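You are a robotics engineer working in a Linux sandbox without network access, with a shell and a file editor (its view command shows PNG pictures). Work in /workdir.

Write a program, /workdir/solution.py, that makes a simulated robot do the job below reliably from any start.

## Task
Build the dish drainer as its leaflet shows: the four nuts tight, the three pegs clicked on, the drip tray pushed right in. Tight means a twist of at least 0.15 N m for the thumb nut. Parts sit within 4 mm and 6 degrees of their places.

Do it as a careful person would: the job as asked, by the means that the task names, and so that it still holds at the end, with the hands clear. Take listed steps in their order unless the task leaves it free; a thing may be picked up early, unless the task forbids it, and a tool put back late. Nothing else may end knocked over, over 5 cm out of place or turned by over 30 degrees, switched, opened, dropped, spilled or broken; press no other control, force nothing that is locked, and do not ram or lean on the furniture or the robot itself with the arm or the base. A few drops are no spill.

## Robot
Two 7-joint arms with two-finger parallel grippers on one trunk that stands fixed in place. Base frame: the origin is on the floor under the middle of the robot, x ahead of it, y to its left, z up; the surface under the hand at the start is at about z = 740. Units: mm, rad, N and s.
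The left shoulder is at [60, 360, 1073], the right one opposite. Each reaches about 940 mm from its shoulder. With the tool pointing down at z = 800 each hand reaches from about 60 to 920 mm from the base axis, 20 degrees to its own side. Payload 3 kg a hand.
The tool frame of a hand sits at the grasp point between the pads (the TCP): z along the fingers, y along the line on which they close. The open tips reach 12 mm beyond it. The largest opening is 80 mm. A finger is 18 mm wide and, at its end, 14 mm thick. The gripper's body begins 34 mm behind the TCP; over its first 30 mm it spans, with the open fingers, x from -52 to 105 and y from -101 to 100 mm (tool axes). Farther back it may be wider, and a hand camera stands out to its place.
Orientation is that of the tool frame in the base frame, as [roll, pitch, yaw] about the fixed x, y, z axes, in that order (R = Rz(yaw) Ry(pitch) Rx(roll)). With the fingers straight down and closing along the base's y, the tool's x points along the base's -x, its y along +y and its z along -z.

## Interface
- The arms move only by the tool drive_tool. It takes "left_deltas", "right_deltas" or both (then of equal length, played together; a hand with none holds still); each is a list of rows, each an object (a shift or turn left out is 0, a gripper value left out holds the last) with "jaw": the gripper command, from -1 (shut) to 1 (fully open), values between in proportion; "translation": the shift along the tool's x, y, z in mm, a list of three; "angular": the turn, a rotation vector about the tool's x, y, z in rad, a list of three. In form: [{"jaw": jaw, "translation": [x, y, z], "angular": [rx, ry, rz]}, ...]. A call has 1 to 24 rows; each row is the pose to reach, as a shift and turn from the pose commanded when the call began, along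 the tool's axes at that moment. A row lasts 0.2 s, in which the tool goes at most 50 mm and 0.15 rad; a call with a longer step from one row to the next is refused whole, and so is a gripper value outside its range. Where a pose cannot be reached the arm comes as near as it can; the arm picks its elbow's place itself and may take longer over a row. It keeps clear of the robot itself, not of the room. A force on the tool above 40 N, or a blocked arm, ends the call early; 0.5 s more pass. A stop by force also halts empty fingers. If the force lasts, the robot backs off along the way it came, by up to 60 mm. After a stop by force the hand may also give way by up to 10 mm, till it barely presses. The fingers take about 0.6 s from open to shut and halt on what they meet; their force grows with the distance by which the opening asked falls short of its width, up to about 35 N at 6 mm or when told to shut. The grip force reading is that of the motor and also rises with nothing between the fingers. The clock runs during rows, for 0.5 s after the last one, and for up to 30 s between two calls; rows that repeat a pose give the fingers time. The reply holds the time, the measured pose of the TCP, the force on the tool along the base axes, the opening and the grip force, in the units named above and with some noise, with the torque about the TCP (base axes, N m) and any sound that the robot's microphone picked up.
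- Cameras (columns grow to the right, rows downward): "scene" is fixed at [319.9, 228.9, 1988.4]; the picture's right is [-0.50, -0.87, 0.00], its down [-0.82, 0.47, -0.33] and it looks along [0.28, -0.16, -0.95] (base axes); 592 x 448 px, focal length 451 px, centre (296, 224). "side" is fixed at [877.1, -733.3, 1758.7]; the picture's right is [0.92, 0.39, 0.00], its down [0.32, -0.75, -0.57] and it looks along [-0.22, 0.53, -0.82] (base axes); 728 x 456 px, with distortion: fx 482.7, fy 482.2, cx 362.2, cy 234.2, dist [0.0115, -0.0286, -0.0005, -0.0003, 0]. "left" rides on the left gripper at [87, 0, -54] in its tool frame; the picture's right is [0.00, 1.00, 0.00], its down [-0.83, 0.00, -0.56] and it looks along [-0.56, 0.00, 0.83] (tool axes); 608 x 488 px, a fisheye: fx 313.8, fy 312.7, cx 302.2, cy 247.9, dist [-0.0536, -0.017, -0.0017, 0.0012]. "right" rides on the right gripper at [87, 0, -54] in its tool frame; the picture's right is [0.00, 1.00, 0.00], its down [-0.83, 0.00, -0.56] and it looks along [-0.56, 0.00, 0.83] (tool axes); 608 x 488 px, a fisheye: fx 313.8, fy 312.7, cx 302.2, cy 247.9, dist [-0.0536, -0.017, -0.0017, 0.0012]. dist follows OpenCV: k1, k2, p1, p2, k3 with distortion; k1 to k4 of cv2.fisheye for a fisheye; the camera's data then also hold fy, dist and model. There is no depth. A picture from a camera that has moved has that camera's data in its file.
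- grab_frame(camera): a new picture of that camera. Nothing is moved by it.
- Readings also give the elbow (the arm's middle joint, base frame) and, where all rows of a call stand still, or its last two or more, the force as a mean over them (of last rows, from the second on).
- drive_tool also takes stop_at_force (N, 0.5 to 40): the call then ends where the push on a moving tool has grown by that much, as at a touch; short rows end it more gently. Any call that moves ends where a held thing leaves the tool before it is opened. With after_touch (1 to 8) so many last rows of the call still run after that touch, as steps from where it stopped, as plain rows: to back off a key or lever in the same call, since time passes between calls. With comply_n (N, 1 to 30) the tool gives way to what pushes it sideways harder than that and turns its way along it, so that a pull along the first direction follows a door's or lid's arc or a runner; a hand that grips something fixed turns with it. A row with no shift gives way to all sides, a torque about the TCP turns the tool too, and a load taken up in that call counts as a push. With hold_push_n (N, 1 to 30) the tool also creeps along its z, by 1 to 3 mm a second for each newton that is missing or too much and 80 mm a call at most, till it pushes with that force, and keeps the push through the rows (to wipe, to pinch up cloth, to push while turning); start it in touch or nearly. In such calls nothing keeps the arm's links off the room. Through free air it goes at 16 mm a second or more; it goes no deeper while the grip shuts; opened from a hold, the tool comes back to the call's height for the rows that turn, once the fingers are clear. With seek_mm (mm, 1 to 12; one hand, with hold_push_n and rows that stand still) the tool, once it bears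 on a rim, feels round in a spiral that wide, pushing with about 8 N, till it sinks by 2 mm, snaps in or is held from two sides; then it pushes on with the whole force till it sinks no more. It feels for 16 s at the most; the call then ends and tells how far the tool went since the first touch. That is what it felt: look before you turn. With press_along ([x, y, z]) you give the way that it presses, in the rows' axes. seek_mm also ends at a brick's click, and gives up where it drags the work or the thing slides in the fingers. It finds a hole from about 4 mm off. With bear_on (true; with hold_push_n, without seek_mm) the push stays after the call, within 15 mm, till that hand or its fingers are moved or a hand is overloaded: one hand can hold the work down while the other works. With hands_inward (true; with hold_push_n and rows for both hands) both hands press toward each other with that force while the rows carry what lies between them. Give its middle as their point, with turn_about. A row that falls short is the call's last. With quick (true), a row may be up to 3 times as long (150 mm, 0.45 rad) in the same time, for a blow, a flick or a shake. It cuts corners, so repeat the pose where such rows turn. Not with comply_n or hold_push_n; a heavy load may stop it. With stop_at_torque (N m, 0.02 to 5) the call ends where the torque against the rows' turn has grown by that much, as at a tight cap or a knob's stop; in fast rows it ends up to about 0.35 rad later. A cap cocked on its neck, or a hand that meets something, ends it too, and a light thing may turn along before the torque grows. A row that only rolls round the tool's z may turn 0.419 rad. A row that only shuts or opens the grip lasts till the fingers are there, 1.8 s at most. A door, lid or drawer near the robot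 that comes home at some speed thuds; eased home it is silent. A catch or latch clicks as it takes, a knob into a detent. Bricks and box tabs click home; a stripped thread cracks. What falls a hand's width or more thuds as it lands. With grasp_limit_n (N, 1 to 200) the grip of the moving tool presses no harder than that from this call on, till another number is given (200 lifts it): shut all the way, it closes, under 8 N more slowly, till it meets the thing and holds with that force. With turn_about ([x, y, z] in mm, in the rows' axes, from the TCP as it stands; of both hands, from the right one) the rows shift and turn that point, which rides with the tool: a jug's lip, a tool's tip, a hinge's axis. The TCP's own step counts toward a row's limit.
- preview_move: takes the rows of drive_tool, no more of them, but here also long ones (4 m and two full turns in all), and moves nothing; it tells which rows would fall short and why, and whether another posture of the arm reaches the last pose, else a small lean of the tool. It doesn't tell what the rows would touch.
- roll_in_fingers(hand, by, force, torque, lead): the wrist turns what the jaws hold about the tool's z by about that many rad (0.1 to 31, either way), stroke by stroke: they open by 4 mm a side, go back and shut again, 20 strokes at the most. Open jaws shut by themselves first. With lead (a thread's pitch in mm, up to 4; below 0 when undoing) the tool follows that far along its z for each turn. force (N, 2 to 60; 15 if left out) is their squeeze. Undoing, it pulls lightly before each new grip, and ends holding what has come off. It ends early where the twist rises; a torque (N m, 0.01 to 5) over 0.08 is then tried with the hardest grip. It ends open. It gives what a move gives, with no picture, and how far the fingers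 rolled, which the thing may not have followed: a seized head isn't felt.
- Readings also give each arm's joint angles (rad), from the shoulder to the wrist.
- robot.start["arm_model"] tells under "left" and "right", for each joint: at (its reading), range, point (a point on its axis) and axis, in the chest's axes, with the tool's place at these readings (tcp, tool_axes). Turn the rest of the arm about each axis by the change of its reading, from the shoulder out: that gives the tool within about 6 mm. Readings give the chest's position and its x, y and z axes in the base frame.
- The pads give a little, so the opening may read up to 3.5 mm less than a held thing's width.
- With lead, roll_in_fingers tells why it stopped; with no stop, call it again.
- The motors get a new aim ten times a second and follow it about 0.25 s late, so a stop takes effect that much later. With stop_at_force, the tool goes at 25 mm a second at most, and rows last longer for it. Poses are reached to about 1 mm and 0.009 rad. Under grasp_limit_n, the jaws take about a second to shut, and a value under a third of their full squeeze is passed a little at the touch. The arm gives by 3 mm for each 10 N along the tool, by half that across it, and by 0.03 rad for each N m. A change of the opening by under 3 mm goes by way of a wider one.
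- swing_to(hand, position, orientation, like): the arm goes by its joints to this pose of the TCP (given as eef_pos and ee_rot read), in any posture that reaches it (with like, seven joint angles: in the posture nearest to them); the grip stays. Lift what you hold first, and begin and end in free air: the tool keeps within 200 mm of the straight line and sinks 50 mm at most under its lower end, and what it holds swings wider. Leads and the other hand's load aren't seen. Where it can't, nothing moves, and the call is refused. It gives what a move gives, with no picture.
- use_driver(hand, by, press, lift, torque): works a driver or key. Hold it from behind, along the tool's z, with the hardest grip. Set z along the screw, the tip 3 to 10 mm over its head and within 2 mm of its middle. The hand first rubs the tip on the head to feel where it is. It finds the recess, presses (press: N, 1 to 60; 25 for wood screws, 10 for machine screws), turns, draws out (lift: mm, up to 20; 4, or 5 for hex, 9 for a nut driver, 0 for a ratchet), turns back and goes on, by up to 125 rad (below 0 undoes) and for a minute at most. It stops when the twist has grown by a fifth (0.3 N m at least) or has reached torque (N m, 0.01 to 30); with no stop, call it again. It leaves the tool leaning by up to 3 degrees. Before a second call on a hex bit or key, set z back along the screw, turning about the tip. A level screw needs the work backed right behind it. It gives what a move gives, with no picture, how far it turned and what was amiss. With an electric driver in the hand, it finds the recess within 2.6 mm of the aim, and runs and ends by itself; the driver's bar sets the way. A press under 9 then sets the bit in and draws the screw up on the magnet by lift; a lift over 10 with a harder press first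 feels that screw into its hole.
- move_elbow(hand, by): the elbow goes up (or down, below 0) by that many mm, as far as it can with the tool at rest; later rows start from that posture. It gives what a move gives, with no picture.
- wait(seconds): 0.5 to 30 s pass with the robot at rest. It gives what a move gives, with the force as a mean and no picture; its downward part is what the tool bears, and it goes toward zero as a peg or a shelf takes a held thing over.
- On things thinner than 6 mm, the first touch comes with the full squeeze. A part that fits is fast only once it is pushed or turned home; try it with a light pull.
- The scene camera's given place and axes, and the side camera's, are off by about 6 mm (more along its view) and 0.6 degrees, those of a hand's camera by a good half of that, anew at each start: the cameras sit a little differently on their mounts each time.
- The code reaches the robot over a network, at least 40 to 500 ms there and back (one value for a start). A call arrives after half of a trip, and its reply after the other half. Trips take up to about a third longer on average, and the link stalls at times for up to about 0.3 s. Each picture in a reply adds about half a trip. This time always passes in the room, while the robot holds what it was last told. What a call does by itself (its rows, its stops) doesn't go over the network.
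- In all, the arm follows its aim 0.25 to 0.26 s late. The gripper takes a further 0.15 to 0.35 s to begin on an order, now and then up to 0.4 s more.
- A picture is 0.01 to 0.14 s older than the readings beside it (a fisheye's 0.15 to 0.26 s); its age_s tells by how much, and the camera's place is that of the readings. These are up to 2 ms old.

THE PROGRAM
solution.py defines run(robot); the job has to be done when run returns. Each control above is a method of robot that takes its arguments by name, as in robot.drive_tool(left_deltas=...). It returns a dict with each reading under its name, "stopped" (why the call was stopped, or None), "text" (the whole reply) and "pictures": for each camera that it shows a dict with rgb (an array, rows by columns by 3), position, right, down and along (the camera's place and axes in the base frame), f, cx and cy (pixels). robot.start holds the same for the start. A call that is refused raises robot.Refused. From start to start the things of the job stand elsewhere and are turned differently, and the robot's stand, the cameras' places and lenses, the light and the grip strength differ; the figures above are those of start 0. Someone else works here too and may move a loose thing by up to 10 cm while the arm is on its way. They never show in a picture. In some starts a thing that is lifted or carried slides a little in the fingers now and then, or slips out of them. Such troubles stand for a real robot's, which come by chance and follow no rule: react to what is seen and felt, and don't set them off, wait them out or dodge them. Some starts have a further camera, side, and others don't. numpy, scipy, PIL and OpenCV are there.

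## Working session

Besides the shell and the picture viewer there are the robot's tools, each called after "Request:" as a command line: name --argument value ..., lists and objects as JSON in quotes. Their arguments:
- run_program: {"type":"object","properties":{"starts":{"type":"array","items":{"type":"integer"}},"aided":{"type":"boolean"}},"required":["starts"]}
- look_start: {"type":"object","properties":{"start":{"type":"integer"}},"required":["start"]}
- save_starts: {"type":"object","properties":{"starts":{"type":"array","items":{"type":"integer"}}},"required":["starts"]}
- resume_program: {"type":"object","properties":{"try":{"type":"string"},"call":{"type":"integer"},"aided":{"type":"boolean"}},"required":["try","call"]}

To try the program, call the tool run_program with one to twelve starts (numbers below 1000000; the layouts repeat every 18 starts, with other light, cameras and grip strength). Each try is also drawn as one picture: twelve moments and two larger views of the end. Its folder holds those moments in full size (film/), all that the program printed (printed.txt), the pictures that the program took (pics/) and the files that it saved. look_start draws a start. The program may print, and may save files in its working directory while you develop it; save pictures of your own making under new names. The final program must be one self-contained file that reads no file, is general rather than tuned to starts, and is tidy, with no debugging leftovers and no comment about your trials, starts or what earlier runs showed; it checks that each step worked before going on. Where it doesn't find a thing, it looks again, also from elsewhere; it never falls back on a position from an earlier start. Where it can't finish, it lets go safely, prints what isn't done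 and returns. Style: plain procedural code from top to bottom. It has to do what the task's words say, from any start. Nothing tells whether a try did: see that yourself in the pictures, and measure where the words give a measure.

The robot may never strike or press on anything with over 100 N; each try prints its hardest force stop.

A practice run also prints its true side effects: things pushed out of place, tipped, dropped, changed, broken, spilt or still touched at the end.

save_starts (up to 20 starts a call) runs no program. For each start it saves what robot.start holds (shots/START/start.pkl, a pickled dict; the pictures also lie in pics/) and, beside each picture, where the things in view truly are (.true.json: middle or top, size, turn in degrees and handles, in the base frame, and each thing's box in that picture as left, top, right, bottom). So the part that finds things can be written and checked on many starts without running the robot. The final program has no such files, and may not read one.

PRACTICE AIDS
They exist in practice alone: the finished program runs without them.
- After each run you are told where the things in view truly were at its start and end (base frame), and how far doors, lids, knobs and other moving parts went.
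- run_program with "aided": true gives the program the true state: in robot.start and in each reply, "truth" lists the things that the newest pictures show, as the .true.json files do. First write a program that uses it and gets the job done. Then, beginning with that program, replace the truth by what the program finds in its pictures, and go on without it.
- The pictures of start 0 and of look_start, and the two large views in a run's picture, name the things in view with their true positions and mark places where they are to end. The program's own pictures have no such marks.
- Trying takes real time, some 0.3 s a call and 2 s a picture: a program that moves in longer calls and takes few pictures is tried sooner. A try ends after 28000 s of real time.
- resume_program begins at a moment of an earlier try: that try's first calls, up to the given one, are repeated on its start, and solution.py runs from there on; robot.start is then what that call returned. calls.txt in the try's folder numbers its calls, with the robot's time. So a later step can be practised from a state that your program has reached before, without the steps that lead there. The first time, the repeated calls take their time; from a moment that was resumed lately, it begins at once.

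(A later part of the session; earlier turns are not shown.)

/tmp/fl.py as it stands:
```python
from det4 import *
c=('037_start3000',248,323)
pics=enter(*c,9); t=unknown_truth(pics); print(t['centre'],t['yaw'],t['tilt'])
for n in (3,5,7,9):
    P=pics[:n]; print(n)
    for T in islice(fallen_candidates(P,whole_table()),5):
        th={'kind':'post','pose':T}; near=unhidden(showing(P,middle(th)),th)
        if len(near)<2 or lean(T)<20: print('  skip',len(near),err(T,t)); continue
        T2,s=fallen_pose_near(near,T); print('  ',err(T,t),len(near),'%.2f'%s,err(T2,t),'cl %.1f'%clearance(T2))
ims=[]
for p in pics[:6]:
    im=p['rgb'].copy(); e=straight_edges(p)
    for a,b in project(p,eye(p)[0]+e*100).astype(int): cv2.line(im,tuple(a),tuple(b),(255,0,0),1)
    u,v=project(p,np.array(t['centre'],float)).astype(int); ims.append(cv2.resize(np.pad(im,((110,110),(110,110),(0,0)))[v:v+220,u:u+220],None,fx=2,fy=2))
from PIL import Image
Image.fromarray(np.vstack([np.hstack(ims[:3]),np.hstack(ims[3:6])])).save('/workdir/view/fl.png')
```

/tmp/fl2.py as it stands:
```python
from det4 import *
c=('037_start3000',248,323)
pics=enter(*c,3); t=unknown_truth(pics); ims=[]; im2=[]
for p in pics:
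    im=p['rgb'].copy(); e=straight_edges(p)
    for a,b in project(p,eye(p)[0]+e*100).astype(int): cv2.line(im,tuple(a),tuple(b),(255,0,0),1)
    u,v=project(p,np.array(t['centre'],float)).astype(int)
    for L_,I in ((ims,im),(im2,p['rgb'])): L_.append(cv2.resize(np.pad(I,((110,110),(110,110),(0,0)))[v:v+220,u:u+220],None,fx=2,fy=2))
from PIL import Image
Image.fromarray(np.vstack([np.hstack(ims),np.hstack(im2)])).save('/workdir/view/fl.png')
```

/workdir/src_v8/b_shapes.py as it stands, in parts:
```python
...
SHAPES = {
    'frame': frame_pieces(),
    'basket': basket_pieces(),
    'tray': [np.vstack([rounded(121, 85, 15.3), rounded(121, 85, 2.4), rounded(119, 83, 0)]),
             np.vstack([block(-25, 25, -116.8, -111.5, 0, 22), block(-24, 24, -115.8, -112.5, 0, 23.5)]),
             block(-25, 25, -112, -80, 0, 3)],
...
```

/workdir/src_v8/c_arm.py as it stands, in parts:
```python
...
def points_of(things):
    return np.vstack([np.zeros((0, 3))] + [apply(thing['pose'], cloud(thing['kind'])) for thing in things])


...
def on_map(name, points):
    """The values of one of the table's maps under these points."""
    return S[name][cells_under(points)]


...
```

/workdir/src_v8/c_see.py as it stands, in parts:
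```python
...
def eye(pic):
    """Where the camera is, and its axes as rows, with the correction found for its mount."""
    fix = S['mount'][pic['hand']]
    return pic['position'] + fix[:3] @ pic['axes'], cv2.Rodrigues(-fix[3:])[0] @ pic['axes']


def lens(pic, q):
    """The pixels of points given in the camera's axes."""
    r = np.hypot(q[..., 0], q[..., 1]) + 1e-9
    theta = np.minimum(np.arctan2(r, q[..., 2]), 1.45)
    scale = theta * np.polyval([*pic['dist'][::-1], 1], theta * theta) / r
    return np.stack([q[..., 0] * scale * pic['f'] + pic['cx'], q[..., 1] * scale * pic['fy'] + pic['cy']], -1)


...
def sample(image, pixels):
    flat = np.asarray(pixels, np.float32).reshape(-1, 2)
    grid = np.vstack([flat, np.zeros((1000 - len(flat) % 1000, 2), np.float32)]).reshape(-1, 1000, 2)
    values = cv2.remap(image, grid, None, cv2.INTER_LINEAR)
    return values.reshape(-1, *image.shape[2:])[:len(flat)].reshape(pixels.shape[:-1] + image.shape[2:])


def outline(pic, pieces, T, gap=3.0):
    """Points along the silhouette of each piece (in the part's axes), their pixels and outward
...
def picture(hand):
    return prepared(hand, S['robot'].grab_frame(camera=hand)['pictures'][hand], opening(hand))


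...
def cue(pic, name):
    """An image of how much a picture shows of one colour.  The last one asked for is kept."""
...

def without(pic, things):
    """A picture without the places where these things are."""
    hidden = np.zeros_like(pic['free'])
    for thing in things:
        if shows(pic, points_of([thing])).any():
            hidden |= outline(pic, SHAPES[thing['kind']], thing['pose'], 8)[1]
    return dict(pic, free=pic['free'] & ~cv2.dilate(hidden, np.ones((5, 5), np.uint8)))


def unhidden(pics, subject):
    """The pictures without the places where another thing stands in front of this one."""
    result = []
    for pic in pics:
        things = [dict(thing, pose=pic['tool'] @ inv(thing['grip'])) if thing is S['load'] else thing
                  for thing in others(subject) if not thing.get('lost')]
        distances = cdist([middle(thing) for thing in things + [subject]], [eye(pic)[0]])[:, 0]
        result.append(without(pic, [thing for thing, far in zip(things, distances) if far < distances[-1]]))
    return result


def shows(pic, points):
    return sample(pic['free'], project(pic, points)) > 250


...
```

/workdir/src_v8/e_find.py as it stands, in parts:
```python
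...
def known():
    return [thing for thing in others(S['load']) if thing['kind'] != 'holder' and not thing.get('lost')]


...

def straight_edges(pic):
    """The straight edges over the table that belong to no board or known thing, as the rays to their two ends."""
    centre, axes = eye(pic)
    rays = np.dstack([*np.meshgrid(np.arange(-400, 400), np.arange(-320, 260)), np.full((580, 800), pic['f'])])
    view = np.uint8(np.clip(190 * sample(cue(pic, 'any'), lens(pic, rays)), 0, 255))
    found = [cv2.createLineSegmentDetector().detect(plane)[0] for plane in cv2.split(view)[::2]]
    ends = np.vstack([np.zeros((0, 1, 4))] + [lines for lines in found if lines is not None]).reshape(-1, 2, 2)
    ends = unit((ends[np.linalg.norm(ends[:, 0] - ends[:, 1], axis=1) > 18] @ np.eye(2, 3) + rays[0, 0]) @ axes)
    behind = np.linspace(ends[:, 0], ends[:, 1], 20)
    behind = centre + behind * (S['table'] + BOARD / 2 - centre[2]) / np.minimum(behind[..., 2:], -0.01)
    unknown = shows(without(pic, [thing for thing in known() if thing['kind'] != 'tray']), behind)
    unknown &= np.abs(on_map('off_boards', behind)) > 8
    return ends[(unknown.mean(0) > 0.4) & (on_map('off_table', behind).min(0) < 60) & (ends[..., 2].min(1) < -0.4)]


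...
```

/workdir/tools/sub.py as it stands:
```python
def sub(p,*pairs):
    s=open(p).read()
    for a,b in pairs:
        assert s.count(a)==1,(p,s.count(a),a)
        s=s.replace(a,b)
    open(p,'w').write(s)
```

View /workdir/view/fl.png

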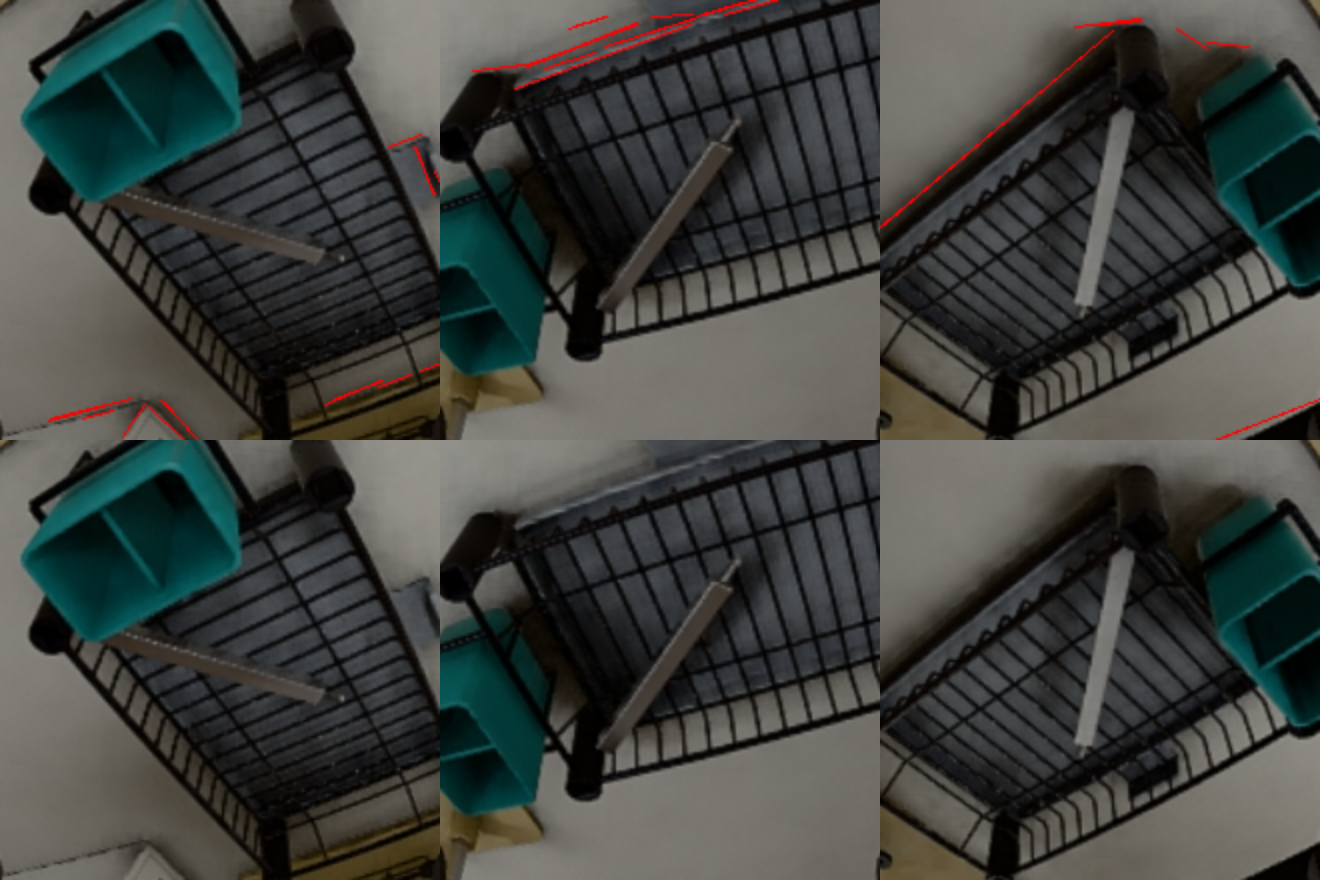

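```bash
cd /workdir; python3 - <<'E'
import sys; sys.path.insert(0,'tools')
from sub import sub
sub('src/c_see.py',
('''def without(pic, things):
    """A picture without the places where these things are."""
    hidden = np.zeros_like(pic['free'])
    for thing in things:
        if shows(pic, points_of([thing])).any():
            hidden |= outline(pic, SHAPES[thing['kind']], thing['pose'], 8)[1]
    return dict(pic, free=pic['free'] & ~cv2.dilate(hidden, np.ones((5, 5), np.uint8)))
''','''def silhouettes(pic, things):
    """The mask of these things in a picture."""
    mask = np.zeros_like(pic['free'])
    for thing in things:
        if shows(pic, points_of([thing])).any():
            mask |= outline(pic, SHAPES[thing['kind']], thing['pose'], 8)[1]
    return mask


def without(pic, mask):
    return dict(pic, free=pic['free'] & ~cv2.dilate(mask, np.ones((5, 5), np.uint8)))
'''),
('''        result.append(without(pic, [thing for thing, far in zip(things, distances) if far < distances[-1]]))
''','''        nearer = [thing for thing, far in zip(things, distances) if far < distances[-1]]
        result.append(without(pic, silhouettes(pic, nearer)))
'''))
sub('src/e_find.py',
('''def straight_edges(pic):
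    """The straight edges over the table that belong to no board or known thing, as the rays to their two ends."""
    centre, axes = eye(pic)
''','''def unwired(pic):
    """A picture's image with the thin wires of the known things wiped out, and the mask of the rest of them."""
    mask = silhouettes(pic, [thing for thing in known() if thing['kind'] != 'tray'])
    image, kernel = cue(pic, 'any'), cv2.getStructuringElement(cv2.MORPH_ELLIPSE, (7, 7))
    image = np.where(without(pic, mask)['free'][..., None], image, cv2.morphologyEx(image, cv2.MORPH_CLOSE, kernel))
    return image, cv2.morphologyEx(mask, cv2.MORPH_OPEN, kernel)


def straight_edges(pic):
    """The straight edges over the table that belong to no board or known thing, as the rays to their two ends."""
    (centre, axes), (image, mask) = eye(pic), unwired(pic)
'''),
('''sample(cue(pic, 'any'), lens(pic, rays))''','''sample(image, lens(pic, rays))'''),
('''    unknown = shows(without(pic, [thing for thing in known() if thing['kind'] != 'tray']), behind)
    unknown &= np.abs(on_map('off_boards', behind)) > 8
''','''    unknown = shows(without(pic, mask), behind) & (np.abs(on_map('off_boards', behind)) > 8)
'''))
E
./mk.sh /tmp/m0.py; cd /tmp; sed -i '/^ims=/,$d; s/for n in (3,5,7,9)/for n in (3,)/' fl.py; python3 fl.py; python3 fl2.py; sed -i "s/c\[0\]<'029'/c[0]<'029' or c[0][:3]=='036'/" det4.py; python3 det4.py | cut -c1-110
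```

```text
[589.0, -101.0, 784.0] 40.0 90
3
   ( 1.3  -8.2 L  -1 r 0) 3 0.75 ( 1.1   0.0 L   0 r 0) cl 0.0
  skip 0 (158.1 -451.0 L  -1 r 0)
   (116.9  33.5 L  -0 r 0) 3 0.71 (107.8 -64.4 L  -0 r 0) cl 0.0
  skip 0 (155.6 -399.4 L  -2 r 0)
  skip 0 (113.1 -373.0 L  -1 r 0)
rt37 278 0 2s [] ( 0.4   0.8 L   0 r32) | close 0.93( 0.3   1.1 L   0 r45)
rt40 285 0 3s [] ( 0.8  -0.6 L   0 r13) | close 0.87( 1.1  -0.4 L   0 r42)
rt51 392 7 2s [] (404.1 -318.7 L  83 r 0) 
rt54 335 90 2s [] ( 0.4  -1.3 L  -0 r 0) 
rt57 282 90 4s [] ( 0.5  -3.5 L   0 r 0) | close 0.81( 1.7  -0.9 L  -1 r 0)
rt59 278 90 9s [23] ( 0.9  -2.5 L  -0 r 0) | close 0.74( 0.7   0.3 L  -0 r 0)
rt64 349 90 2s [] ( 0.9  -0.9 L  -0 r 0) | close 0.82( 1.5  -0.5 L  -1 r 0)
rt60 300 90 11s [103] ( 0.5  -0.9 L   0 r 0) | close 0.92( 0.5  -0.7 L   0 r 0)
rt59 337 90 32s [95, 19, 6] ( 1.0  -0.3 L   0 r 0) | close 0.76( 0.8   0.6 L  -0 r 0)
2000 268 35 28s [134, 18] ( 1.4  -0.1 L   0 r30)  seat 1.2 holder 1.5 aside None
2001 283 90 2s [] ( 0.9   1.2 L   0 r 0) | close 0.84( 0.7  -0.3 L  -0 r 0)
2001 420 90 2s [] ( 2.2   0.6 L  -1 r 0) | close 0.89( 0.5   0.1 L  -0 r 0)
2002 300 94 2s [] ( 0.5 -15.1 L  -8 r 0) | close 0.86( 0.6  -0.8 L   0 r 0)
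2002 446 90 2s [] ( 0.7  -0.8 L   0 r 0) | close 0.87( 0.8  -0.5 L  -0 r 0)
2002 512 87 2s [] ( 1.1  -0.4 L  -1 r 0) | close 0.81( 1.4  -0.6 L  -1 r 0)
2003 229 90 2s [] ( 1.1  -0.1 L  -0 r 0) 
2003 408 0 2s [] ( 0.3  -1.0 L   0 r 9) | close 0.90( 0.2  -1.0 L   0 r 2)
2004 240 64 7s [] ( 0.7  -0.7 L   0 r 0)  seat None holder None aside 8.0
2005 244 90 2s [] ( 0.5  -0.2 L  -0 r 0) | close 0.90( 0.3  -0.4 L  -0 r 0)
2005 325 90 2s [] ( 0.4  -0.1 L  -0 r 0) | close 0.86( 0.3  -0.0 L  -0 r 0)
2005 445 90 2s [] ( 0.4   0.1 L  -0 r 0) | close 0.90( 0.8  -0.5 L   0 r 0)
2005 487 90 2s [] ( 1.8  -2.2 L   2 r 0) | close 0.87( 0.1  -0.9 L  -0 r 0)
2005 528 0 1s [] ( 0.7  -0.4 L   0 r31) | close 0.99( 0.5  -0.4 L   0 r41)
2006 264 65 4s [] ( 1.0   0.1 L  -0 r 1)  seat None holder None aside 5.6
2000 485 35 NOT FOUND [641, 642, 523, 699] 626 from last
2008 331 0 2s [] ( 0.8  -0.7 L   0 r14) | close 0.91( 1.0  -0.7 L   0 r 9)
2007 275 36 4s [] ( 0.5   0.1 L   0 r 0)  seat 3.4 holder 2.5 aside 4.9
2008 428 90 2s [] ( 1.5  -0.5 L   0 r 0) | close 0.76( 0.9  -0.4 L  -0 r 0)
2009 279 0 2s [] ( 0.3  -1.3 L   0 r40) | close 0.92( 0.4  -1.3 L   0 r12)
2009 369 93 2s [] ( 5.1   0.4 L  -3 r 0) | close 0.78( 1.1   0.3 L  -0 r 0)
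2010 196 0 2s [] ( 0.3  -1.1 L   0 r 9) | close 0.87( 0.3  -1.1 L   0 r 3)
2009 488 90 3s [] ( 3.2  -1.8 L   2 r 0) | close 0.70( 4.1  -1.2 L   2 r 0)
2011 272 0 2s [] ( 0.3  -0.7 L   0 r15) | close 0.91( 0.4  -0.7 L   0 r14)
2010 257 93 4s [] ( 1.4  -0.7 L   1 r 0) 
2011 322 90 2s [] ( 0.5   0.3 L  -0 r 0) | close 0.78( 0.8  -0.4 L  -0 r 0)
3000 248 90 3s [] ( 1.1   0.0 L   0 r 0) 
2011 391 90 10s [8] ( 2.8  -0.7 L   2 r 0) | close 0.70( 5.5  -1.1 L   3 r 0)
3001 341 90 14s [23] ( 3.9  -0.7 L  -2 r 0) | close 0.77( 5.1 -17.0 L  -4 r 0)
3001 250 60 18s [4] ( 0.2  -0.7 L  -1 r 0) | close 0.76( 0.2  -0.6 L  -0 r 0) seat 3.5 holder 4.6 aside 4.7
3001 406 90 12s [16] ( 1.7  -0.3 L  -1 r 0) | close 0.80( 2.5  -0.2 L   2 r 0)
3002 270 59 3s [] ( 0.8  -0.5 L  -0 r 0) | close 0.82( 1.1   0.1 L  -0 r 0) seat 3.5 holder 6.4 aside 5.0
3002 367 90 4s [] (84.7 114.3 L  -6 r 0) | close 1.02(72.5 -123.2 L   0 r 0)
3002 394 90 4s [] ( 0.8  -0.3 L  -0 r 0) | close 0.83( 1.1   0.3 L  -0 r 0)
3003 270 90 3s [] ( 1.1   4.4 L  -0 r 0) | close 0.72( 0.3   0.2 L  -0 r 0)
3003 183 59 4s [] ( 0.4  -0.4 L  -1 r 0) | close 0.84( 0.4  -0.3 L  -1 r 0) seat 3.7 holder 10.1 aside 4.8
3004 351 90 2s [] ( 1.5   4.7 L  -1 r 0) | close 0.75( 1.1  -0.3 L  -1 r 0)
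3004 287 62 3s [] ( 1.1  -0.2 L   0 r 1) | close 0.84( 0.5  -0.6 L   0 r 1) seat 3.2 holder 8.6 aside 4.8
3005 319 90 4s [] ( 0.5   0.5 L  -0 r 0) | close 0.89( 0.6   0.2 L   0 r 0)
3005 197 90 27s [8, 9] ( 1.1 -15.6 L  -0 r 0) | close 0.87( 1.0 -18.3 L   3 r 0)
```

```bash
cd /workdir; ls; wc -l src/*.py; awk 'length>120' src/[a-y]_*.py; cat mk.sh; cat tools/fk.sh
```

```text
mk.sh
pics
runs
shots
solution.py
src
src_v0
src_v1
src_v2
src_v3
src_v4
src_v5
src_v6
src_v7
src_v8
start0
tools
view
    56 src/0_base0.py
   118 src/a_head.py
   101 src/b_shapes.py
   136 src/c_arm.py
   233 src/c_see.py
   221 src/d_move.py
   539 src/e_find.py
   416 src/f_handle.py
    77 src/fit.py
   448 src/g_steps.py
    95 src/z_dev.py
  2440 total
#!/bin/bash
cat src/[a-y]_*.py src/z_dev.py ${1:-/tmp/m.py} > solution.py; python3 -c "import solution"
#!/bin/bash
# dry runs in parallel; output in /tmp/fk_N.txt
cd /workdir
for s in "$@"; do timeout 560 python3 tools/fake.py $s > /tmp/fk_$s.txt 2>&1 & done; wait
rm -f calls.log state_*.pkl shot_*.pkl dev.log
```

```bash
cd /workdir; diff -r src_v8 src | head -200
```

```text
diff -r src_v8/c_see.py src/c_see.py
109,111c109,111
< def without(pic, things):
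<     """A picture without the places where these things are."""
<     hidden = np.zeros_like(pic['free'])
---
> def silhouettes(pic, things):
>     """The mask of these things in a picture."""
>     mask = np.zeros_like(pic['free'])
114,115c114,119
<             hidden |= outline(pic, SHAPES[thing['kind']], thing['pose'], 8)[1]
<     return dict(pic, free=pic['free'] & ~cv2.dilate(hidden, np.ones((5, 5), np.uint8)))
---
>             mask |= outline(pic, SHAPES[thing['kind']], thing['pose'], 8)[1]
>     return mask
> 
> 
> def without(pic, mask):
>     return dict(pic, free=pic['free'] & ~cv2.dilate(mask, np.ones((5, 5), np.uint8)))
125c129,130
<         result.append(without(pic, [thing for thing, far in zip(things, distances) if far < distances[-1]]))
---
>         nearer = [thing for thing, far in zip(things, distances) if far < distances[-1]]
>         result.append(without(pic, silhouettes(pic, nearer)))
diff -r src_v8/e_find.py src/e_find.py
126a127,134
> def unwired(pic):
>     """A picture's image with the thin wires of the known things wiped out, and the mask of the rest of them."""
>     mask = silhouettes(pic, [thing for thing in known() if thing['kind'] != 'tray'])
>     image, kernel = cue(pic, 'any'), cv2.getStructuringElement(cv2.MORPH_ELLIPSE, (7, 7))
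>     image = np.where(without(pic, mask)['free'][..., None], image, cv2.morphologyEx(image, cv2.MORPH_CLOSE, kernel))
>     return image, cv2.morphologyEx(mask, cv2.MORPH_OPEN, kernel)
> 
> 
129c137
<     centre, axes = eye(pic)
---
>     (centre, axes), (image, mask) = eye(pic), unwired(pic)
131c139
<     view = np.uint8(np.clip(190 * sample(cue(pic, 'any'), lens(pic, rays)), 0, 255))
---
>     view = np.uint8(np.clip(190 * sample(image, lens(pic, rays)), 0, 255))
137,138c145
<     unknown = shows(without(pic, [thing for thing in known() if thing['kind'] != 'tray']), behind)
<     unknown &= np.abs(on_map('off_boards', behind)) > 8
---
>     unknown = shows(without(pic, mask), behind) & (np.abs(on_map('off_boards', behind)) > 8)
diff -r src_v8/f_handle.py src/f_handle.py
217c217,218
<     """Lowers the frame onto its far feet, and then about these till it stands."""
---
>     """Lowers the frame onto its far feet, and then about these till it stands.  They are drawn along a little,
>     because they would jam if they were pushed."""
220c221
<     poses = [raised(goal, 3 * share - 3) @ tipping(hold, share * lean(frame['pose']), 15)
---
>     poses = [goal @ shift(0, -share * hold[1, 3] / 10, 3 * share - 3) @ tipping(hold, share * lean(frame['pose']), 0)
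```

```bash
cd /workdir; : > /tmp/m0.py; ./mk.sh /tmp/m0.py; time tools/fk.sh 2 5; tail -n 15 /tmp/fk_2.txt; tail -n 15 /tmp/fk_5.txt
```

```text
 901.5 #323  drainer [0. 0. 0.] y0.0 t[0. 0.] 1
 901.5 #323  on seat tray [0. 1. 0.] y0.0 t[0. 0.] 
 901.5 #323  == inspect
 901.5 #323  drainer [0. 0. 0.] y0.0 t[0. 0.] 1
 901.5 #323  on seat cup [0. 0. 0.] y0.0 t[0. 0.] 
 901.5 #323  drainer [0. 0. 0.] y0.0 t[0. 0.] 1
 901.5 #323  on seat peg [0. 0. 0.] y0.0 t[0. 0.] 
 901.5 #323  drainer [0. 0. 0.] y0.0 t[0. 0.] 1
 901.5 #323  on seat peg [0. 0. 0.] y0.0 t[0. 0.] 
 901.5 #323  drainer [0. 0. 0.] y0.0 t[0. 0.] 1
 901.5 #323  on seat peg [0. 0. 0.] y0.0 t[0. 0.] 
 901.5 #323  == park
The dish drainer is built.
 907.3 #325  PRINT The dish drainer is built.
###### cpu 53.21744346618652 sim 907.3000000000011
 862.6 #310  drainer [0. 0. 0.] y0.0 t[0. 0.] 1
 862.6 #310  on seat tray [0. 1. 0.] y0.0 t[0. 0.] 
 862.6 #310  == inspect
 862.6 #310  drainer [0. 0. 0.] y0.0 t[0. 0.] 1
 862.6 #310  on seat cup [0. 0. 0.] y0.0 t[0. 0.] 
 862.6 #310  drainer [0. 0. 0.] y0.0 t[0. 0.] 1
 862.6 #310  on seat peg [0. 0. 0.] y0.0 t[0. 0.] 
 862.6 #310  drainer [0. 0. 0.] y0.0 t[0. 0.] 1
 862.6 #310  on seat peg [0. 0. 0.] y0.0 t[0. 0.] 
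 862.6 #310  drainer [0. 0. 0.] y0.0 t[0. 0.] 1
 862.6 #310  on seat peg [0. 0. 0.] y0.0 t[0. 0.] 
 862.6 #310  == park
The dish drainer is built.
 868.4 #312  PRINT The dish drainer is built.
###### cpu 50.161025047302246 sim 868.4000000000009
real	0m53.957s
user	1m42.848s
sys	0m0.756s
```

```bash
cd /workdir; sed -n 95,260p src/e_find.py; cat /tmp/fl.py
```

```text
    """For each cell of the map, how much it looks like the place of such a part, and at which yaw."""
    total, weights = sum(np.array([shown * weight, weight]) for shown, weight in (evidence(pic, kind) for pic in pics))
    image = np.float32(total / (weights + (1 if kind == 'post' else 0.01)))
    if kind in ('post', 'cup'):
        return image if kind == 'post' else blurred(image, 25), np.zeros(image.shape)
    size = int(np.abs(cloud(kind)[:, :2]).max() / CELL * 1.2) + 16
    best, yaws = np.full(MAP, -np.inf), np.zeros(MAP)
    for yaw in range(0, 360, 4 if SYMMETRY[kind] == 1 else 360):
        shape = np.zeros((2 * size + 1,) * 2, np.uint8)
        for piece in SHAPES[kind]:
            if piece[:, 2].min() <= SLICES[kind][0] <= piece[:, 2].max():
                corners = (apply(turn(z=yaw), piece)[:, 1::-1] / CELL + size) * 16
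                cv2.fillConvexPoly(shape, cv2.convexHull(corners.astype(np.int32)), 1, cv2.LINE_8, 4)
        kernel = blurred(shape, 2.5) - blurred(shape, 10)
        score = cv2.filter2D(image, -1, kernel / np.abs(kernel).sum())
        best, yaws = np.maximum(best, score), np.where(score > best, yaw, yaws)
    return best, yaws


def candidates(pics, kind, region):
    """The places that look like such a part and hold no known thing, the likeliest first.
    The region is a map of weights."""
    score, yaw = likeness(pics, kind)
    feet = np.min([np.linalg.norm(GRID - shoulder(hand)[:2], axis=2) for hand in SIDE], 0) < ARM_FOOT + 70
    score = np.where((region > 0) & ~feet, score * region, -np.inf)
    while score.max() > -np.inf:
        score[distance_from(taken()) < 8] = -np.inf
        cell = np.unravel_index(score.argmax(), score.shape)
        yield shift(*GRID[cell], max(ground(GRID[cell]), S['floors'][cell])) @ turn(z=yaw[cell])
        score[np.linalg.norm(GRID - GRID[cell], axis=2) < (22 if kind in ('post', 'peg', 'nut') else 50)] = -np.inf


def unwired(pic):
    """A picture's image with the thin wires of the known things wiped out, and the mask of the rest of them."""
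    mask = silhouettes(pic, [thing for thing in known() if thing['kind'] != 'tray'])
    image, kernel = cue(pic, 'any'), cv2.getStructuringElement(cv2.MORPH_ELLIPSE, (7, 7))
    image = np.where(without(pic, mask)['free'][..., None], image, cv2.morphologyEx(image, cv2.MORPH_CLOSE, kernel))
    return image, cv2.morphologyEx(mask, cv2.MORPH_OPEN, kernel)


def straight_edges(pic):
    """The straight edges over the table that belong to no board or known thing, as the rays to their two ends."""
    (centre, axes), (image, mask) = eye(pic), unwired(pic)
    rays = np.dstack([*np.meshgrid(np.arange(-400, 400), np.arange(-320, 260)), np.full((580, 800), pic['f'])])
    view = np.uint8(np.clip(190 * sample(image, lens(pic, rays)), 0, 255))
    found = [cv2.createLineSegmentDetector().detect(plane)[0] for plane in cv2.split(view)[::2]]
    ends = np.vstack([np.zeros((0, 1, 4))] + [lines for lines in found if lines is not None]).reshape(-1, 2, 2)
    ends = unit((ends[np.linalg.norm(ends[:, 0] - ends[:, 1], axis=1) > 18] @ np.eye(2, 3) + rays[0, 0]) @ axes)
    behind = np.linspace(ends[:, 0], ends[:, 1], 20)
    behind = centre + behind * (S['table'] + BOARD / 2 - centre[2]) / np.minimum(behind[..., 2:], -0.01)
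    unknown = shows(without(pic, mask), behind) & (np.abs(on_map('off_boards', behind)) > 8)
    return ends[(unknown.mean(0) > 0.4) & (on_map('off_table', behind).min(0) < 60) & (ends[..., 2].min(1) < -0.4)]


def shared_axes(first, second):
    """The two ends of each piece of a post's axis that would explain an edge in each of two pictures."""
    (a, A), (b, B) = first, second
    planes_a, planes_b = unit(np.cross(A[:, 0], A[:, 1])), unit(np.cross(B[:, 0], B[:, 1]))
    for side_a, side_b in product(POST_SIDES, repeat=2):
        start = a + side_a * planes_a
        far = ((b - start) @ planes_b.T + side_b)[:, None] / (A @ planes_b.T)
        ends = (start[:, None, None] + far[..., None] * A[:, :, None]).transpose(0, 2, 1, 3)
        ends = ends[np.sum(unit(ends.mean(2) - b) * unit(B.mean(1)), 2) > np.sum(B[:, 0] * B[:, 1], 1) - 0.005]
        heights, length = ends[..., 2] - S['table'], np.linalg.norm(ends[:, 0] - ends[:, 1], axis=1)
        yield from ends[(heights.min(1) > 0) & (heights.max(1) < 200) & (length < STUD_TOP)]


def edges_beside(centre, ends, points, ways):
    """For each side of these lines in space: how much of each edge runs beside them, and how far along them."""
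    rays, out = ends.transpose(1, 2, 0), centre - points
    slant = 1 - (ways @ rays) ** 2
    along = (np.sum(out * ways, 1, keepdims=True) - (ways @ rays) * (out @ rays)) / slant
    aside = np.cross(out, ways) @ rays / np.sqrt(slant)
    span = np.ptp(along, axis=0)
    span *= (np.abs(along).max(0) < 130) & (span < STUD_TOP)
    return np.array([span * (np.abs(aside - side).max(0) < 3) for side in POST_SIDES]), along.mean(0)


def fallen_candidates(pics, region):
    """Poses for a post, however it lies or leans, on which the edges of several pictures agree; the likeliest first."""
    seen = [(eye(pic)[0], straight_edges(pic)) for pic in pics[-8:]]
    lines = np.reshape([line for pair in combinations(seen, 2) for line in shared_axes(*pair)], (-1, 2, 3))
    lines = lines[region[cells_under(lines)].min(1) > 0]
    points, ways = lines.mean(1), unit(lines[:, 0] - lines[:, 1])
    score, lengths, moments = np.zeros((3, len(lines)))
    for (centre, ends), some in product(seen, np.array_split(np.arange(len(lines)), 10)):
        span, along = edges_beside(centre, ends, points[some], ways[some])
        score[some] += np.sqrt(np.minimum(span.sum(2), 200)).sum(0) * region[cells_under(points[some])]
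        lengths[some] += span.sum((0, 2))
        moments[some] += (span * along).sum((0, 2))
    while score.max(initial=0) > 0:
        k = score.argmax()
        way, centre = ways[k] * np.copysign(1, ways[k, 2]), points[k] + ways[k] * moments[k] / lengths[k]
        side = unit(np.cross([0, 0, 1], way))
        yield framed(centre - SHOULDER / 2 * way, [np.cross(side, way), side, way])
        score[(np.linalg.norm(np.cross(points - points[k], way), axis=1) < 15) & (np.abs(ways @ way) > 0.97)] = 0


def guesses(pics, kind, region):
    """The candidates for a part; for a post that has been lost, in turn with those for one that has fallen over."""
    fallen = fallen_candidates(pics, region) if kind == 'post' and loose('holder') else iter(())
    for guess in candidates(pics, kind, region):
        yield from islice(fallen, 1)
        yield guess


def rests(kind, guess):
    """Ways in which a part may rest about where the guess has it, in groups, the likeliest first."""
    centre = apply(guess, MIDDLE[kind])
    upright = shift(*centre[:2], max(ground(centre), points_of([{'kind': kind, 'pose': guess}])[:, 2].min()))
    yield [guess]
    yield [upright @ turn(z=yaw) for yaw in range(0, 360 // SYMMETRY[kind], 30)]
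    for tilt, height in [(90, np.abs(cloud(kind)[:, 0]).max())] + [(30, 13)] * (kind == 'nut'):
        tilted = turn(y=tilt) @ shift(*-MIDDLE[kind])
        yield [raised(upright, height) @ turn(z=yaw) @ tilted for yaw in range(0, 360, 30)]


def flat_pose_near(pics, kind, guess):
    """The pose of a flat part, on the table or a board and either way round."""
    poses = guess, on_table(guess), raised(on_table(guess), BOARD)
    poses = [fit(pics, kind, T, ON_TABLE, (12, 7, 4, 3)) for T in poses]
    for flips in ((0,), (0, 180)):
        poses = [fit(pics, kind, T @ turn(z=flip), ANY_WAY, (4, 3, 2), stiffness=2) for T in poses for flip in flips]
        poses = [max(poses, key=lambda T: agreement(pics, kind, T, 2))]
    return poses[0], agreement(pics, kind, poses[0])


def clearance(T):
    """How high a post in this pose is over the table and the boards; 0 if it is well over them on another thing."""
    points = apply(T, cloud('post'))
    height = (points[:, 2] - ground(points, 0, 10)).min()
    foot = points[points[:, 2] < points[:, 2].min() + 25]
    return 0 if height > 15 and cdist(foot, points_of(known() + loose('holder'))).min() < 5 else height


def fallen_pose_near(pics, guess):
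    """The pose of a post that lies or leans, either way round.  Edges that go on beyond its ends count against it."""
    rolls = (0,) if lies_flat(guess) else (0, 30, 60)
    across = [shift(x, y) @ turn(z=roll) for x, y in ((0, 0), (5, 0), (-5, 0), (0, 5), (0, -5)) for roll in rolls]
    along = [shift(z=z) @ flip for z in (0, -12, 12, -24, 24) for flip in (shift(), shift(z=SHOULDER) @ turn(x=180))]
    stiffness, best = np.array([0.3, 0.3, 0, 0.1, 0.1, 2]), (-np.inf, guess)
    for changes in (across, along, across):
        for T in best[1] @ changes:
            T = fit(pics, 'post', raised(T, -min(clearance(T), 15)), ON_TABLE, (7, 4, 3))
            T = fit(pics, 'post', T, ANY_WAY, (4, 3, 2, 2), stiffness=stiffness, about=T @ shift(z=SHOULDER / 2))
            share = agreement(pics, 'post', T, least=200) - max(abs(clearance(T)) - 1.5, 0) / 20
            best = max(best, (share, T), key=lambda item: item[0])
    beyond = max(agreement(pics, 'post', best[1] @ shift(z=z), least=200) for z in (-80, 80))
    return on_its_face(pics, best[1]), best[0] - (beyond - 0.42) / 2


def lies_flat(T):
    return abs(lean(T) - 90) < 10


def on_its_face(pics, T):
    """Refines the pose of a post by the knowledge that one that lies flat on the ground rests on a face."""
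    if not lies_flat(T) or abs(clearance(T)) > 4:
        return T
    T = T @ turn(z=wrap(np.degrees(np.arctan2(T[2, 1], T[2, 0])), 90))
    return fit(pics, 'post', raised(T, -clearance(T)), ON_TABLE, (3, 2))


def pose_near(pics, kind, guess, enough=0.85):
    """The pose near the guess that fits the pictures best, and the share of its outline that they show."""
    if SYMMETRY[kind] == 1:
from det4 import *
c=('037_start3000',248,323)
pics=enter(*c,9); t=unknown_truth(pics); print(t['centre'],t['yaw'],t['tilt'])
for n in (3,):
    P=pics[:n]; print(n)
    for T in islice(fallen_candidates(P,whole_table()),5):
        th={'kind':'post','pose':T}; near=unhidden(showing(P,middle(th)),th)
        if len(near)<2 or lean(T)<20: print('  skip',len(near),err(T,t)); continue
        T2,s=fallen_pose_near(near,T); print('  ',err(T,t),len(near),'%.2f'%s,err(T2,t),'cl %.1f'%clearance(T2))
```

```bash
cd /workdir; cat /tmp/det4.py; sed -n 260,420p src/e_find.py
```

```text
import sys; sys.path.insert(0,'/workdir/tools')
from cases import *
def err(T,t):
    d=apply(inv(T),t['centre'])-[0,0,83.5]; roll=np.degrees(np.arcsin(min(abs(T[2,0]),abs(T[2,1]))/max(np.hypot(*T[2,:2]),1e-6)))
    return '(%4.1f %5.1f L%4.0f r%2.0f)'%(np.hypot(*d[:2]),d[2],lean(T)-t['tilt'],roll)
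class Stop(Exception): pass
solution.log=lambda *a:None
def one(c):
    pics=enter(*c,3); t=unknown_truth(pics)
    if not t or t['centre'][2]<700 or c[0]<'029' or c[0][:3]=='036': return
    rest=shots(*c)[3:9]; looks=[]; t0=time.time()
    def v(target,*a,**k):
        looks.append(int(np.linalg.norm(target-t['centre'])))
        if not rest: raise Stop
        return [shot(c[0],rest.pop(0),False) for _ in rest[:2]]
    solution.views=v
    last=middle([x for x in S['things'] if x.get('lost')][0])
    try: th=search('post',1,pics,np.linalg.norm(GRID-last[:2],axis=2)<220)[0]
    except (Stop,Trouble): return print(c[0][-4:],c[1],t['tilt'],'NOT FOUND',looks,'%.0f from last'%np.linalg.norm((last-t['centre'])[:2]))
    txt=''; dt=time.time()-t0
    L=[l for l in open(f'/workdir/runs/{c[0]}/dev.log') if re.match(r' *[\d.]+ #\d+',l) and int(re.search(r'#(\d+)',l).group(1))>=c[2]]
    S['things']=[x for x in S['things'] if not x.get('lost')]
    if L and 'found' in L[0]:
        P=unhidden([shot(c[0],n,False) for n in shots(c[0],c[2]+1)[:2]],th)
        T2,s2=pose_near(P,'post',th['pose']); txt='| close %.2f%s'%(s2,err(T2,t))
    if 20<t['tilt']<80:
        S['tried']=[]; S['hand']='right'
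        paths=[[raised(S['frame']['pose']@SEATS['post'][k],z) for z in (0,lift('post'))] for k in free_seats('post')]
        for name,P in (('seat',paths),('holder',[[p,raised(p,67)] for p in empty_holders()]),('aside',[[p,raised(p,67)] for p in free_places(th)])):
            w=P and plan(th,P); txt+=' %s %s'%(name,w and '%.1f'%w['cost'])
    print(c[0][-4:],c[1],t['tilt'],'%.0fs'%dt,looks,err(th['pose'],t),txt,flush=True)
if __name__=='__main__':
    import multiprocessing as mp
    mp.Pool(2).map(one,cases(),1)
    if SYMMETRY[kind] == 1:
        return flat_pose_near(pics, kind, guess)
    if kind == 'post' and lean(guess) > TOPPLED:
        return fallen_pose_near(pics, guess)
    best = (0.0, guess)
    for group in rests(kind, guess):
        for T in group:
            T = fit(pics, kind, fit(pics, kind, T, (0, 1, 2), (12, 7)), ANY_WAY, (8, 5, 3, 2, 2))
            doubt = 0.14 * (lean(T) > 3.5) if kind == 'post' else 0.04 * (lean(T) > 45)
            best = max(best, (agreement(pics, kind, T) - doubt, T), key=lambda item: item[0])
        if best[0] > enough:
            break
    return grounded(pics, kind, right_way_up(pics, best[1]) if kind == 'nut' else best[1]), best[0]


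def right_way_up(pics, T):
    """A nut's outline is much the same either way up.  Its height over the ground and its hole tell which it is."""
    poses = T, fit(pics, 'nut', T @ shift(z=15) @ turn(x=180), ANY_WAY, (8, 5, 3, 2, 2))
    return max(poses, key=lambda T: T[2, 2] / 8 + agreement(pics, 'nut', grounded(pics, 'nut', T))
               + sum(hole(pic, T) for pic in pics))


def hole(pic, T):
    """How much a picture speaks for (or, below 0, against) a hole in the flat end of a nut in this pose."""
    rings = [apply(T, rod((0, 0, 0), (0, 0, 0.1), radius)) for radius in (1.5, 7)]
    if unit(spot(T) - eye(pic)[0]) @ T[:3, 2] < 0.35 or not shows(pic, rings[1]).all():
        return 0
    inner, outer = (np.log(sample(pic['rgb'], project(pic, ring)).mean(1) + 5) for ring in rings)
    return min(np.abs(inner - np.median(outer)).mean(), 0.4) - 0.2


def grounded(pics, kind, T):
    """Refines a pose by the knowledge that a part so near the table or a board rests on it."""
    upright = kind in ('nut', 'peg') and lean(T) < 6
    if upright:
        T = fit(pics, kind, shift(*spot(T)), (0, 1, 2))
    levels = S['table'] + np.array([BOARD] if kind == 'post' else [0, BOARD])
    for _ in range(2):
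        rise = min(levels - apply(T, np.vstack(SHAPES[kind]))[:, 2].min(), key=abs)
        if abs(rise) < 6:
            T = fit(pics, kind, raised(T, rise), (0, 1) if upright else (0, 1, 3, 4, 5))
    return T


def stands_free(thing):
    """Whether a part rests on the table, a board or a floor, and in no known thing's place."""
    if is_fallen_post(thing):
        return abs(clearance(thing['pose'])) < 4
    height = points_of([thing])[:, 2].min() - max(S['table'], on_map('floors', middle(thing)))
    return -6 < height < BOARD + 6 and not taken()[area(middle(thing)[None])].any()


def showing(pics, point):
    """The nearest of the pictures that show a point."""
    near = sorted((pic for pic in pics if shows(pic, point)), key=lambda pic: np.linalg.norm(eye(pic)[0] - point))
    return [pic for pic in near[:5] if np.linalg.norm(eye(pic)[0] - point) < 520]


def proof(thing, seen_closely):
    """The share of its outline by which a part counts as found.  It is more for a post, which has no colour."""
    if thing['kind'] != 'post':
        return SURE
    return 0.68 if seen_closely else 0.75


def search(kind, number, pics, region):
    """Finds so many more parts of a kind in a region, with a closer look where the pictures leave a doubt."""
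    found, visited, doubts = [], [], []
    for _ in range(number + 4):
        if doubts:
            visited.append(doubts[0])
            pics += views(apply(doubts[0], MIDDLE[kind]), 260, pitches=(0, 12))
        doubts = []
        for guess in guesses(pics, kind, region):
            thing = {'kind': kind, 'pose': guess}
            near = unhidden(showing(pics, middle(thing)), thing)
            rays = np.array([unit(eye(pic)[0] - middle(thing)) for pic in near]).reshape(-1, 3)
            seen_closely = any(apart(guess, T)[0] < 30 for T in visited)
            if (rays @ rays.T).min(initial=1) < (0.97 if seen_closely else 0.88):
                thing['pose'], share = pose_near(near, kind, guess, 0.7)
                if share > (VERY_SURE if doubts else proof(thing, seen_closely)) and stands_free(thing):
                    S['things'].append(thing)
                    found.append(thing)
                    if len(found) == number:
                        return found
                    continue
            if not seen_closely:
                doubts.append(guess)
            if len(doubts) == 6:
                break
    raise Trouble('a %s is nowhere to be seen' % kind)


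def look_round():
    """Pictures of the whole table, from both hands."""
    pics = []
    for hand, side in SIDE.items():
        for x, y, yaw, pitch in LOOKOUTS:
            T = pointing(side * yaw, pitch)
            travel(hand, placed(T, [x, side * y, 1080] - apply(T, CAMERA)), 80)
            pics.append(picture(hand))
    return pics


def calibrate(pics):
    """Finds the frame, and from it how the hand cameras really sit on their mounts."""
    thick = [k for k, piece in enumerate(SHAPES['frame']) if len(piece) > 16 or piece[:, 2].min() > FRAME_RIM - 3]
    T = next(candidates(pics, 'frame', np.ones(MAP, bool)))
    T = fit(showing(pics, spot(T)), 'frame', T, ON_TABLE, (12, 8), thick)
    for hand in ('left', 'right'):
        pics += views(apply(T, [20, 0, 40]), DISTANCE['frame'], pitches=(25, 0, -25), hand=hand)
    near = [pic for pic in pics if shows(pic, apply(T, MIDDLE['frame']))]
    T = fit(near, 'frame', T, LEVEL, (12, 8, 6), thick, tuple(SIDE))
    T = fit(near, 'frame', T, LEVEL, (4, 3, 2, 2), None, tuple(SIDE))
    for hand in SIDE:
        if sum(agreement([pic], 'frame', T) > 0.8 for pic in near if pic['hand'] == hand) < 3:
            raise Trouble('the frame is not seen well enough')
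    S.update(calibrated=True, table=T[2, 3], frame={'kind': 'frame', 'pose': T})
    S['things'].append(S['frame'])


def map_table(pics):
    """Maps the boards on which the parts are laid out, the table between them, and the free room over it."""
    for hand in SIDE:
        hues = [cue(pic, 'blue')[pic['free'] > 0] for pic in pics if pic['hand'] == hand]
        S['neutral'][hand] = np.median(np.concatenate(hues))
    masks = [np.float32(cue(pic, 'blue') < S['neutral'][pic['hand']] - 0.22) for pic in pics]
    shown, weight = np.moveaxis([from_above(pic, mask, S['table'] + BOARD) for pic, mask in zip(pics, masks)], 1, 0)
    tan = np.uint8((shown * weight).sum(0) > 0.45 * weight.sum(0))
    count, labels = cv2.connectedComponents(cv2.morphologyEx(tan, cv2.MORPH_OPEN, np.ones((7, 7), np.uint8)))
    boards = []
    for centre, size, yaw in (cv2.minAreaRect(np.float32(GRID[labels == k])) for k in range(1, count)):
        if min(size) > 200:
            kind = 'narrow board' if min(size) < 310 else 'wide board'
            T = shift(*centre, S['table']) @ turn(z=yaw + 90 * (size[0] > size[1]))
            boards.append(apply(fit(pics, kind, T, ON_TABLE, (16, 12, 8, 5, 3)), SHAPES[kind][0])[:, :2])
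    table = area(np.vstack(boards + [points_of([S['frame']])[:, :2]] * (len(boards) < 2)))
    room = (distance_from(table) < 45) | footprints([S['frame']]) | (np.abs(GRID) < PARKED[:2] + 110).all(2)
    S['off_boards'] = distance_from(area(*boards)) - distance_from(~area(*boards))
    S['off_table'] = distance_from(table) - distance_from(~table)
    S['off_room'] = distance_from(np.maximum.accumulate(room[::-1])[::-1])


def whole_table():
    return np.interp(S['off_table'], [0, 200], [1, 0.5], right=0)


def survey():
    """Finds every part, keeping high up until the tall ones are known."""
    S.update(things=[], lowest=S['table'] + 210, calibrated=False, mount={hand: np.zeros(6) for hand in SIDE},
             neutral={}, off_boards=np.full(MAP, 99.0), off_room=np.zeros(MAP), floors=np.zeros(MAP))
    start = S['robot'].start
    S['camera'] = {hand: inv(tool(hand, start)) @ camera_pose(start['pictures'][hand]) for hand in SIDE}
    pics = look_round()
    calibrate(pics)
    map_table(pics)
    for kind in ('basket', 'tray', 'cup', 'post', 'peg', 'nut'):
        search(kind, NUMBER[kind], pics, whole_table())
    note_holders()
    S['lowest'] = S['table']
```

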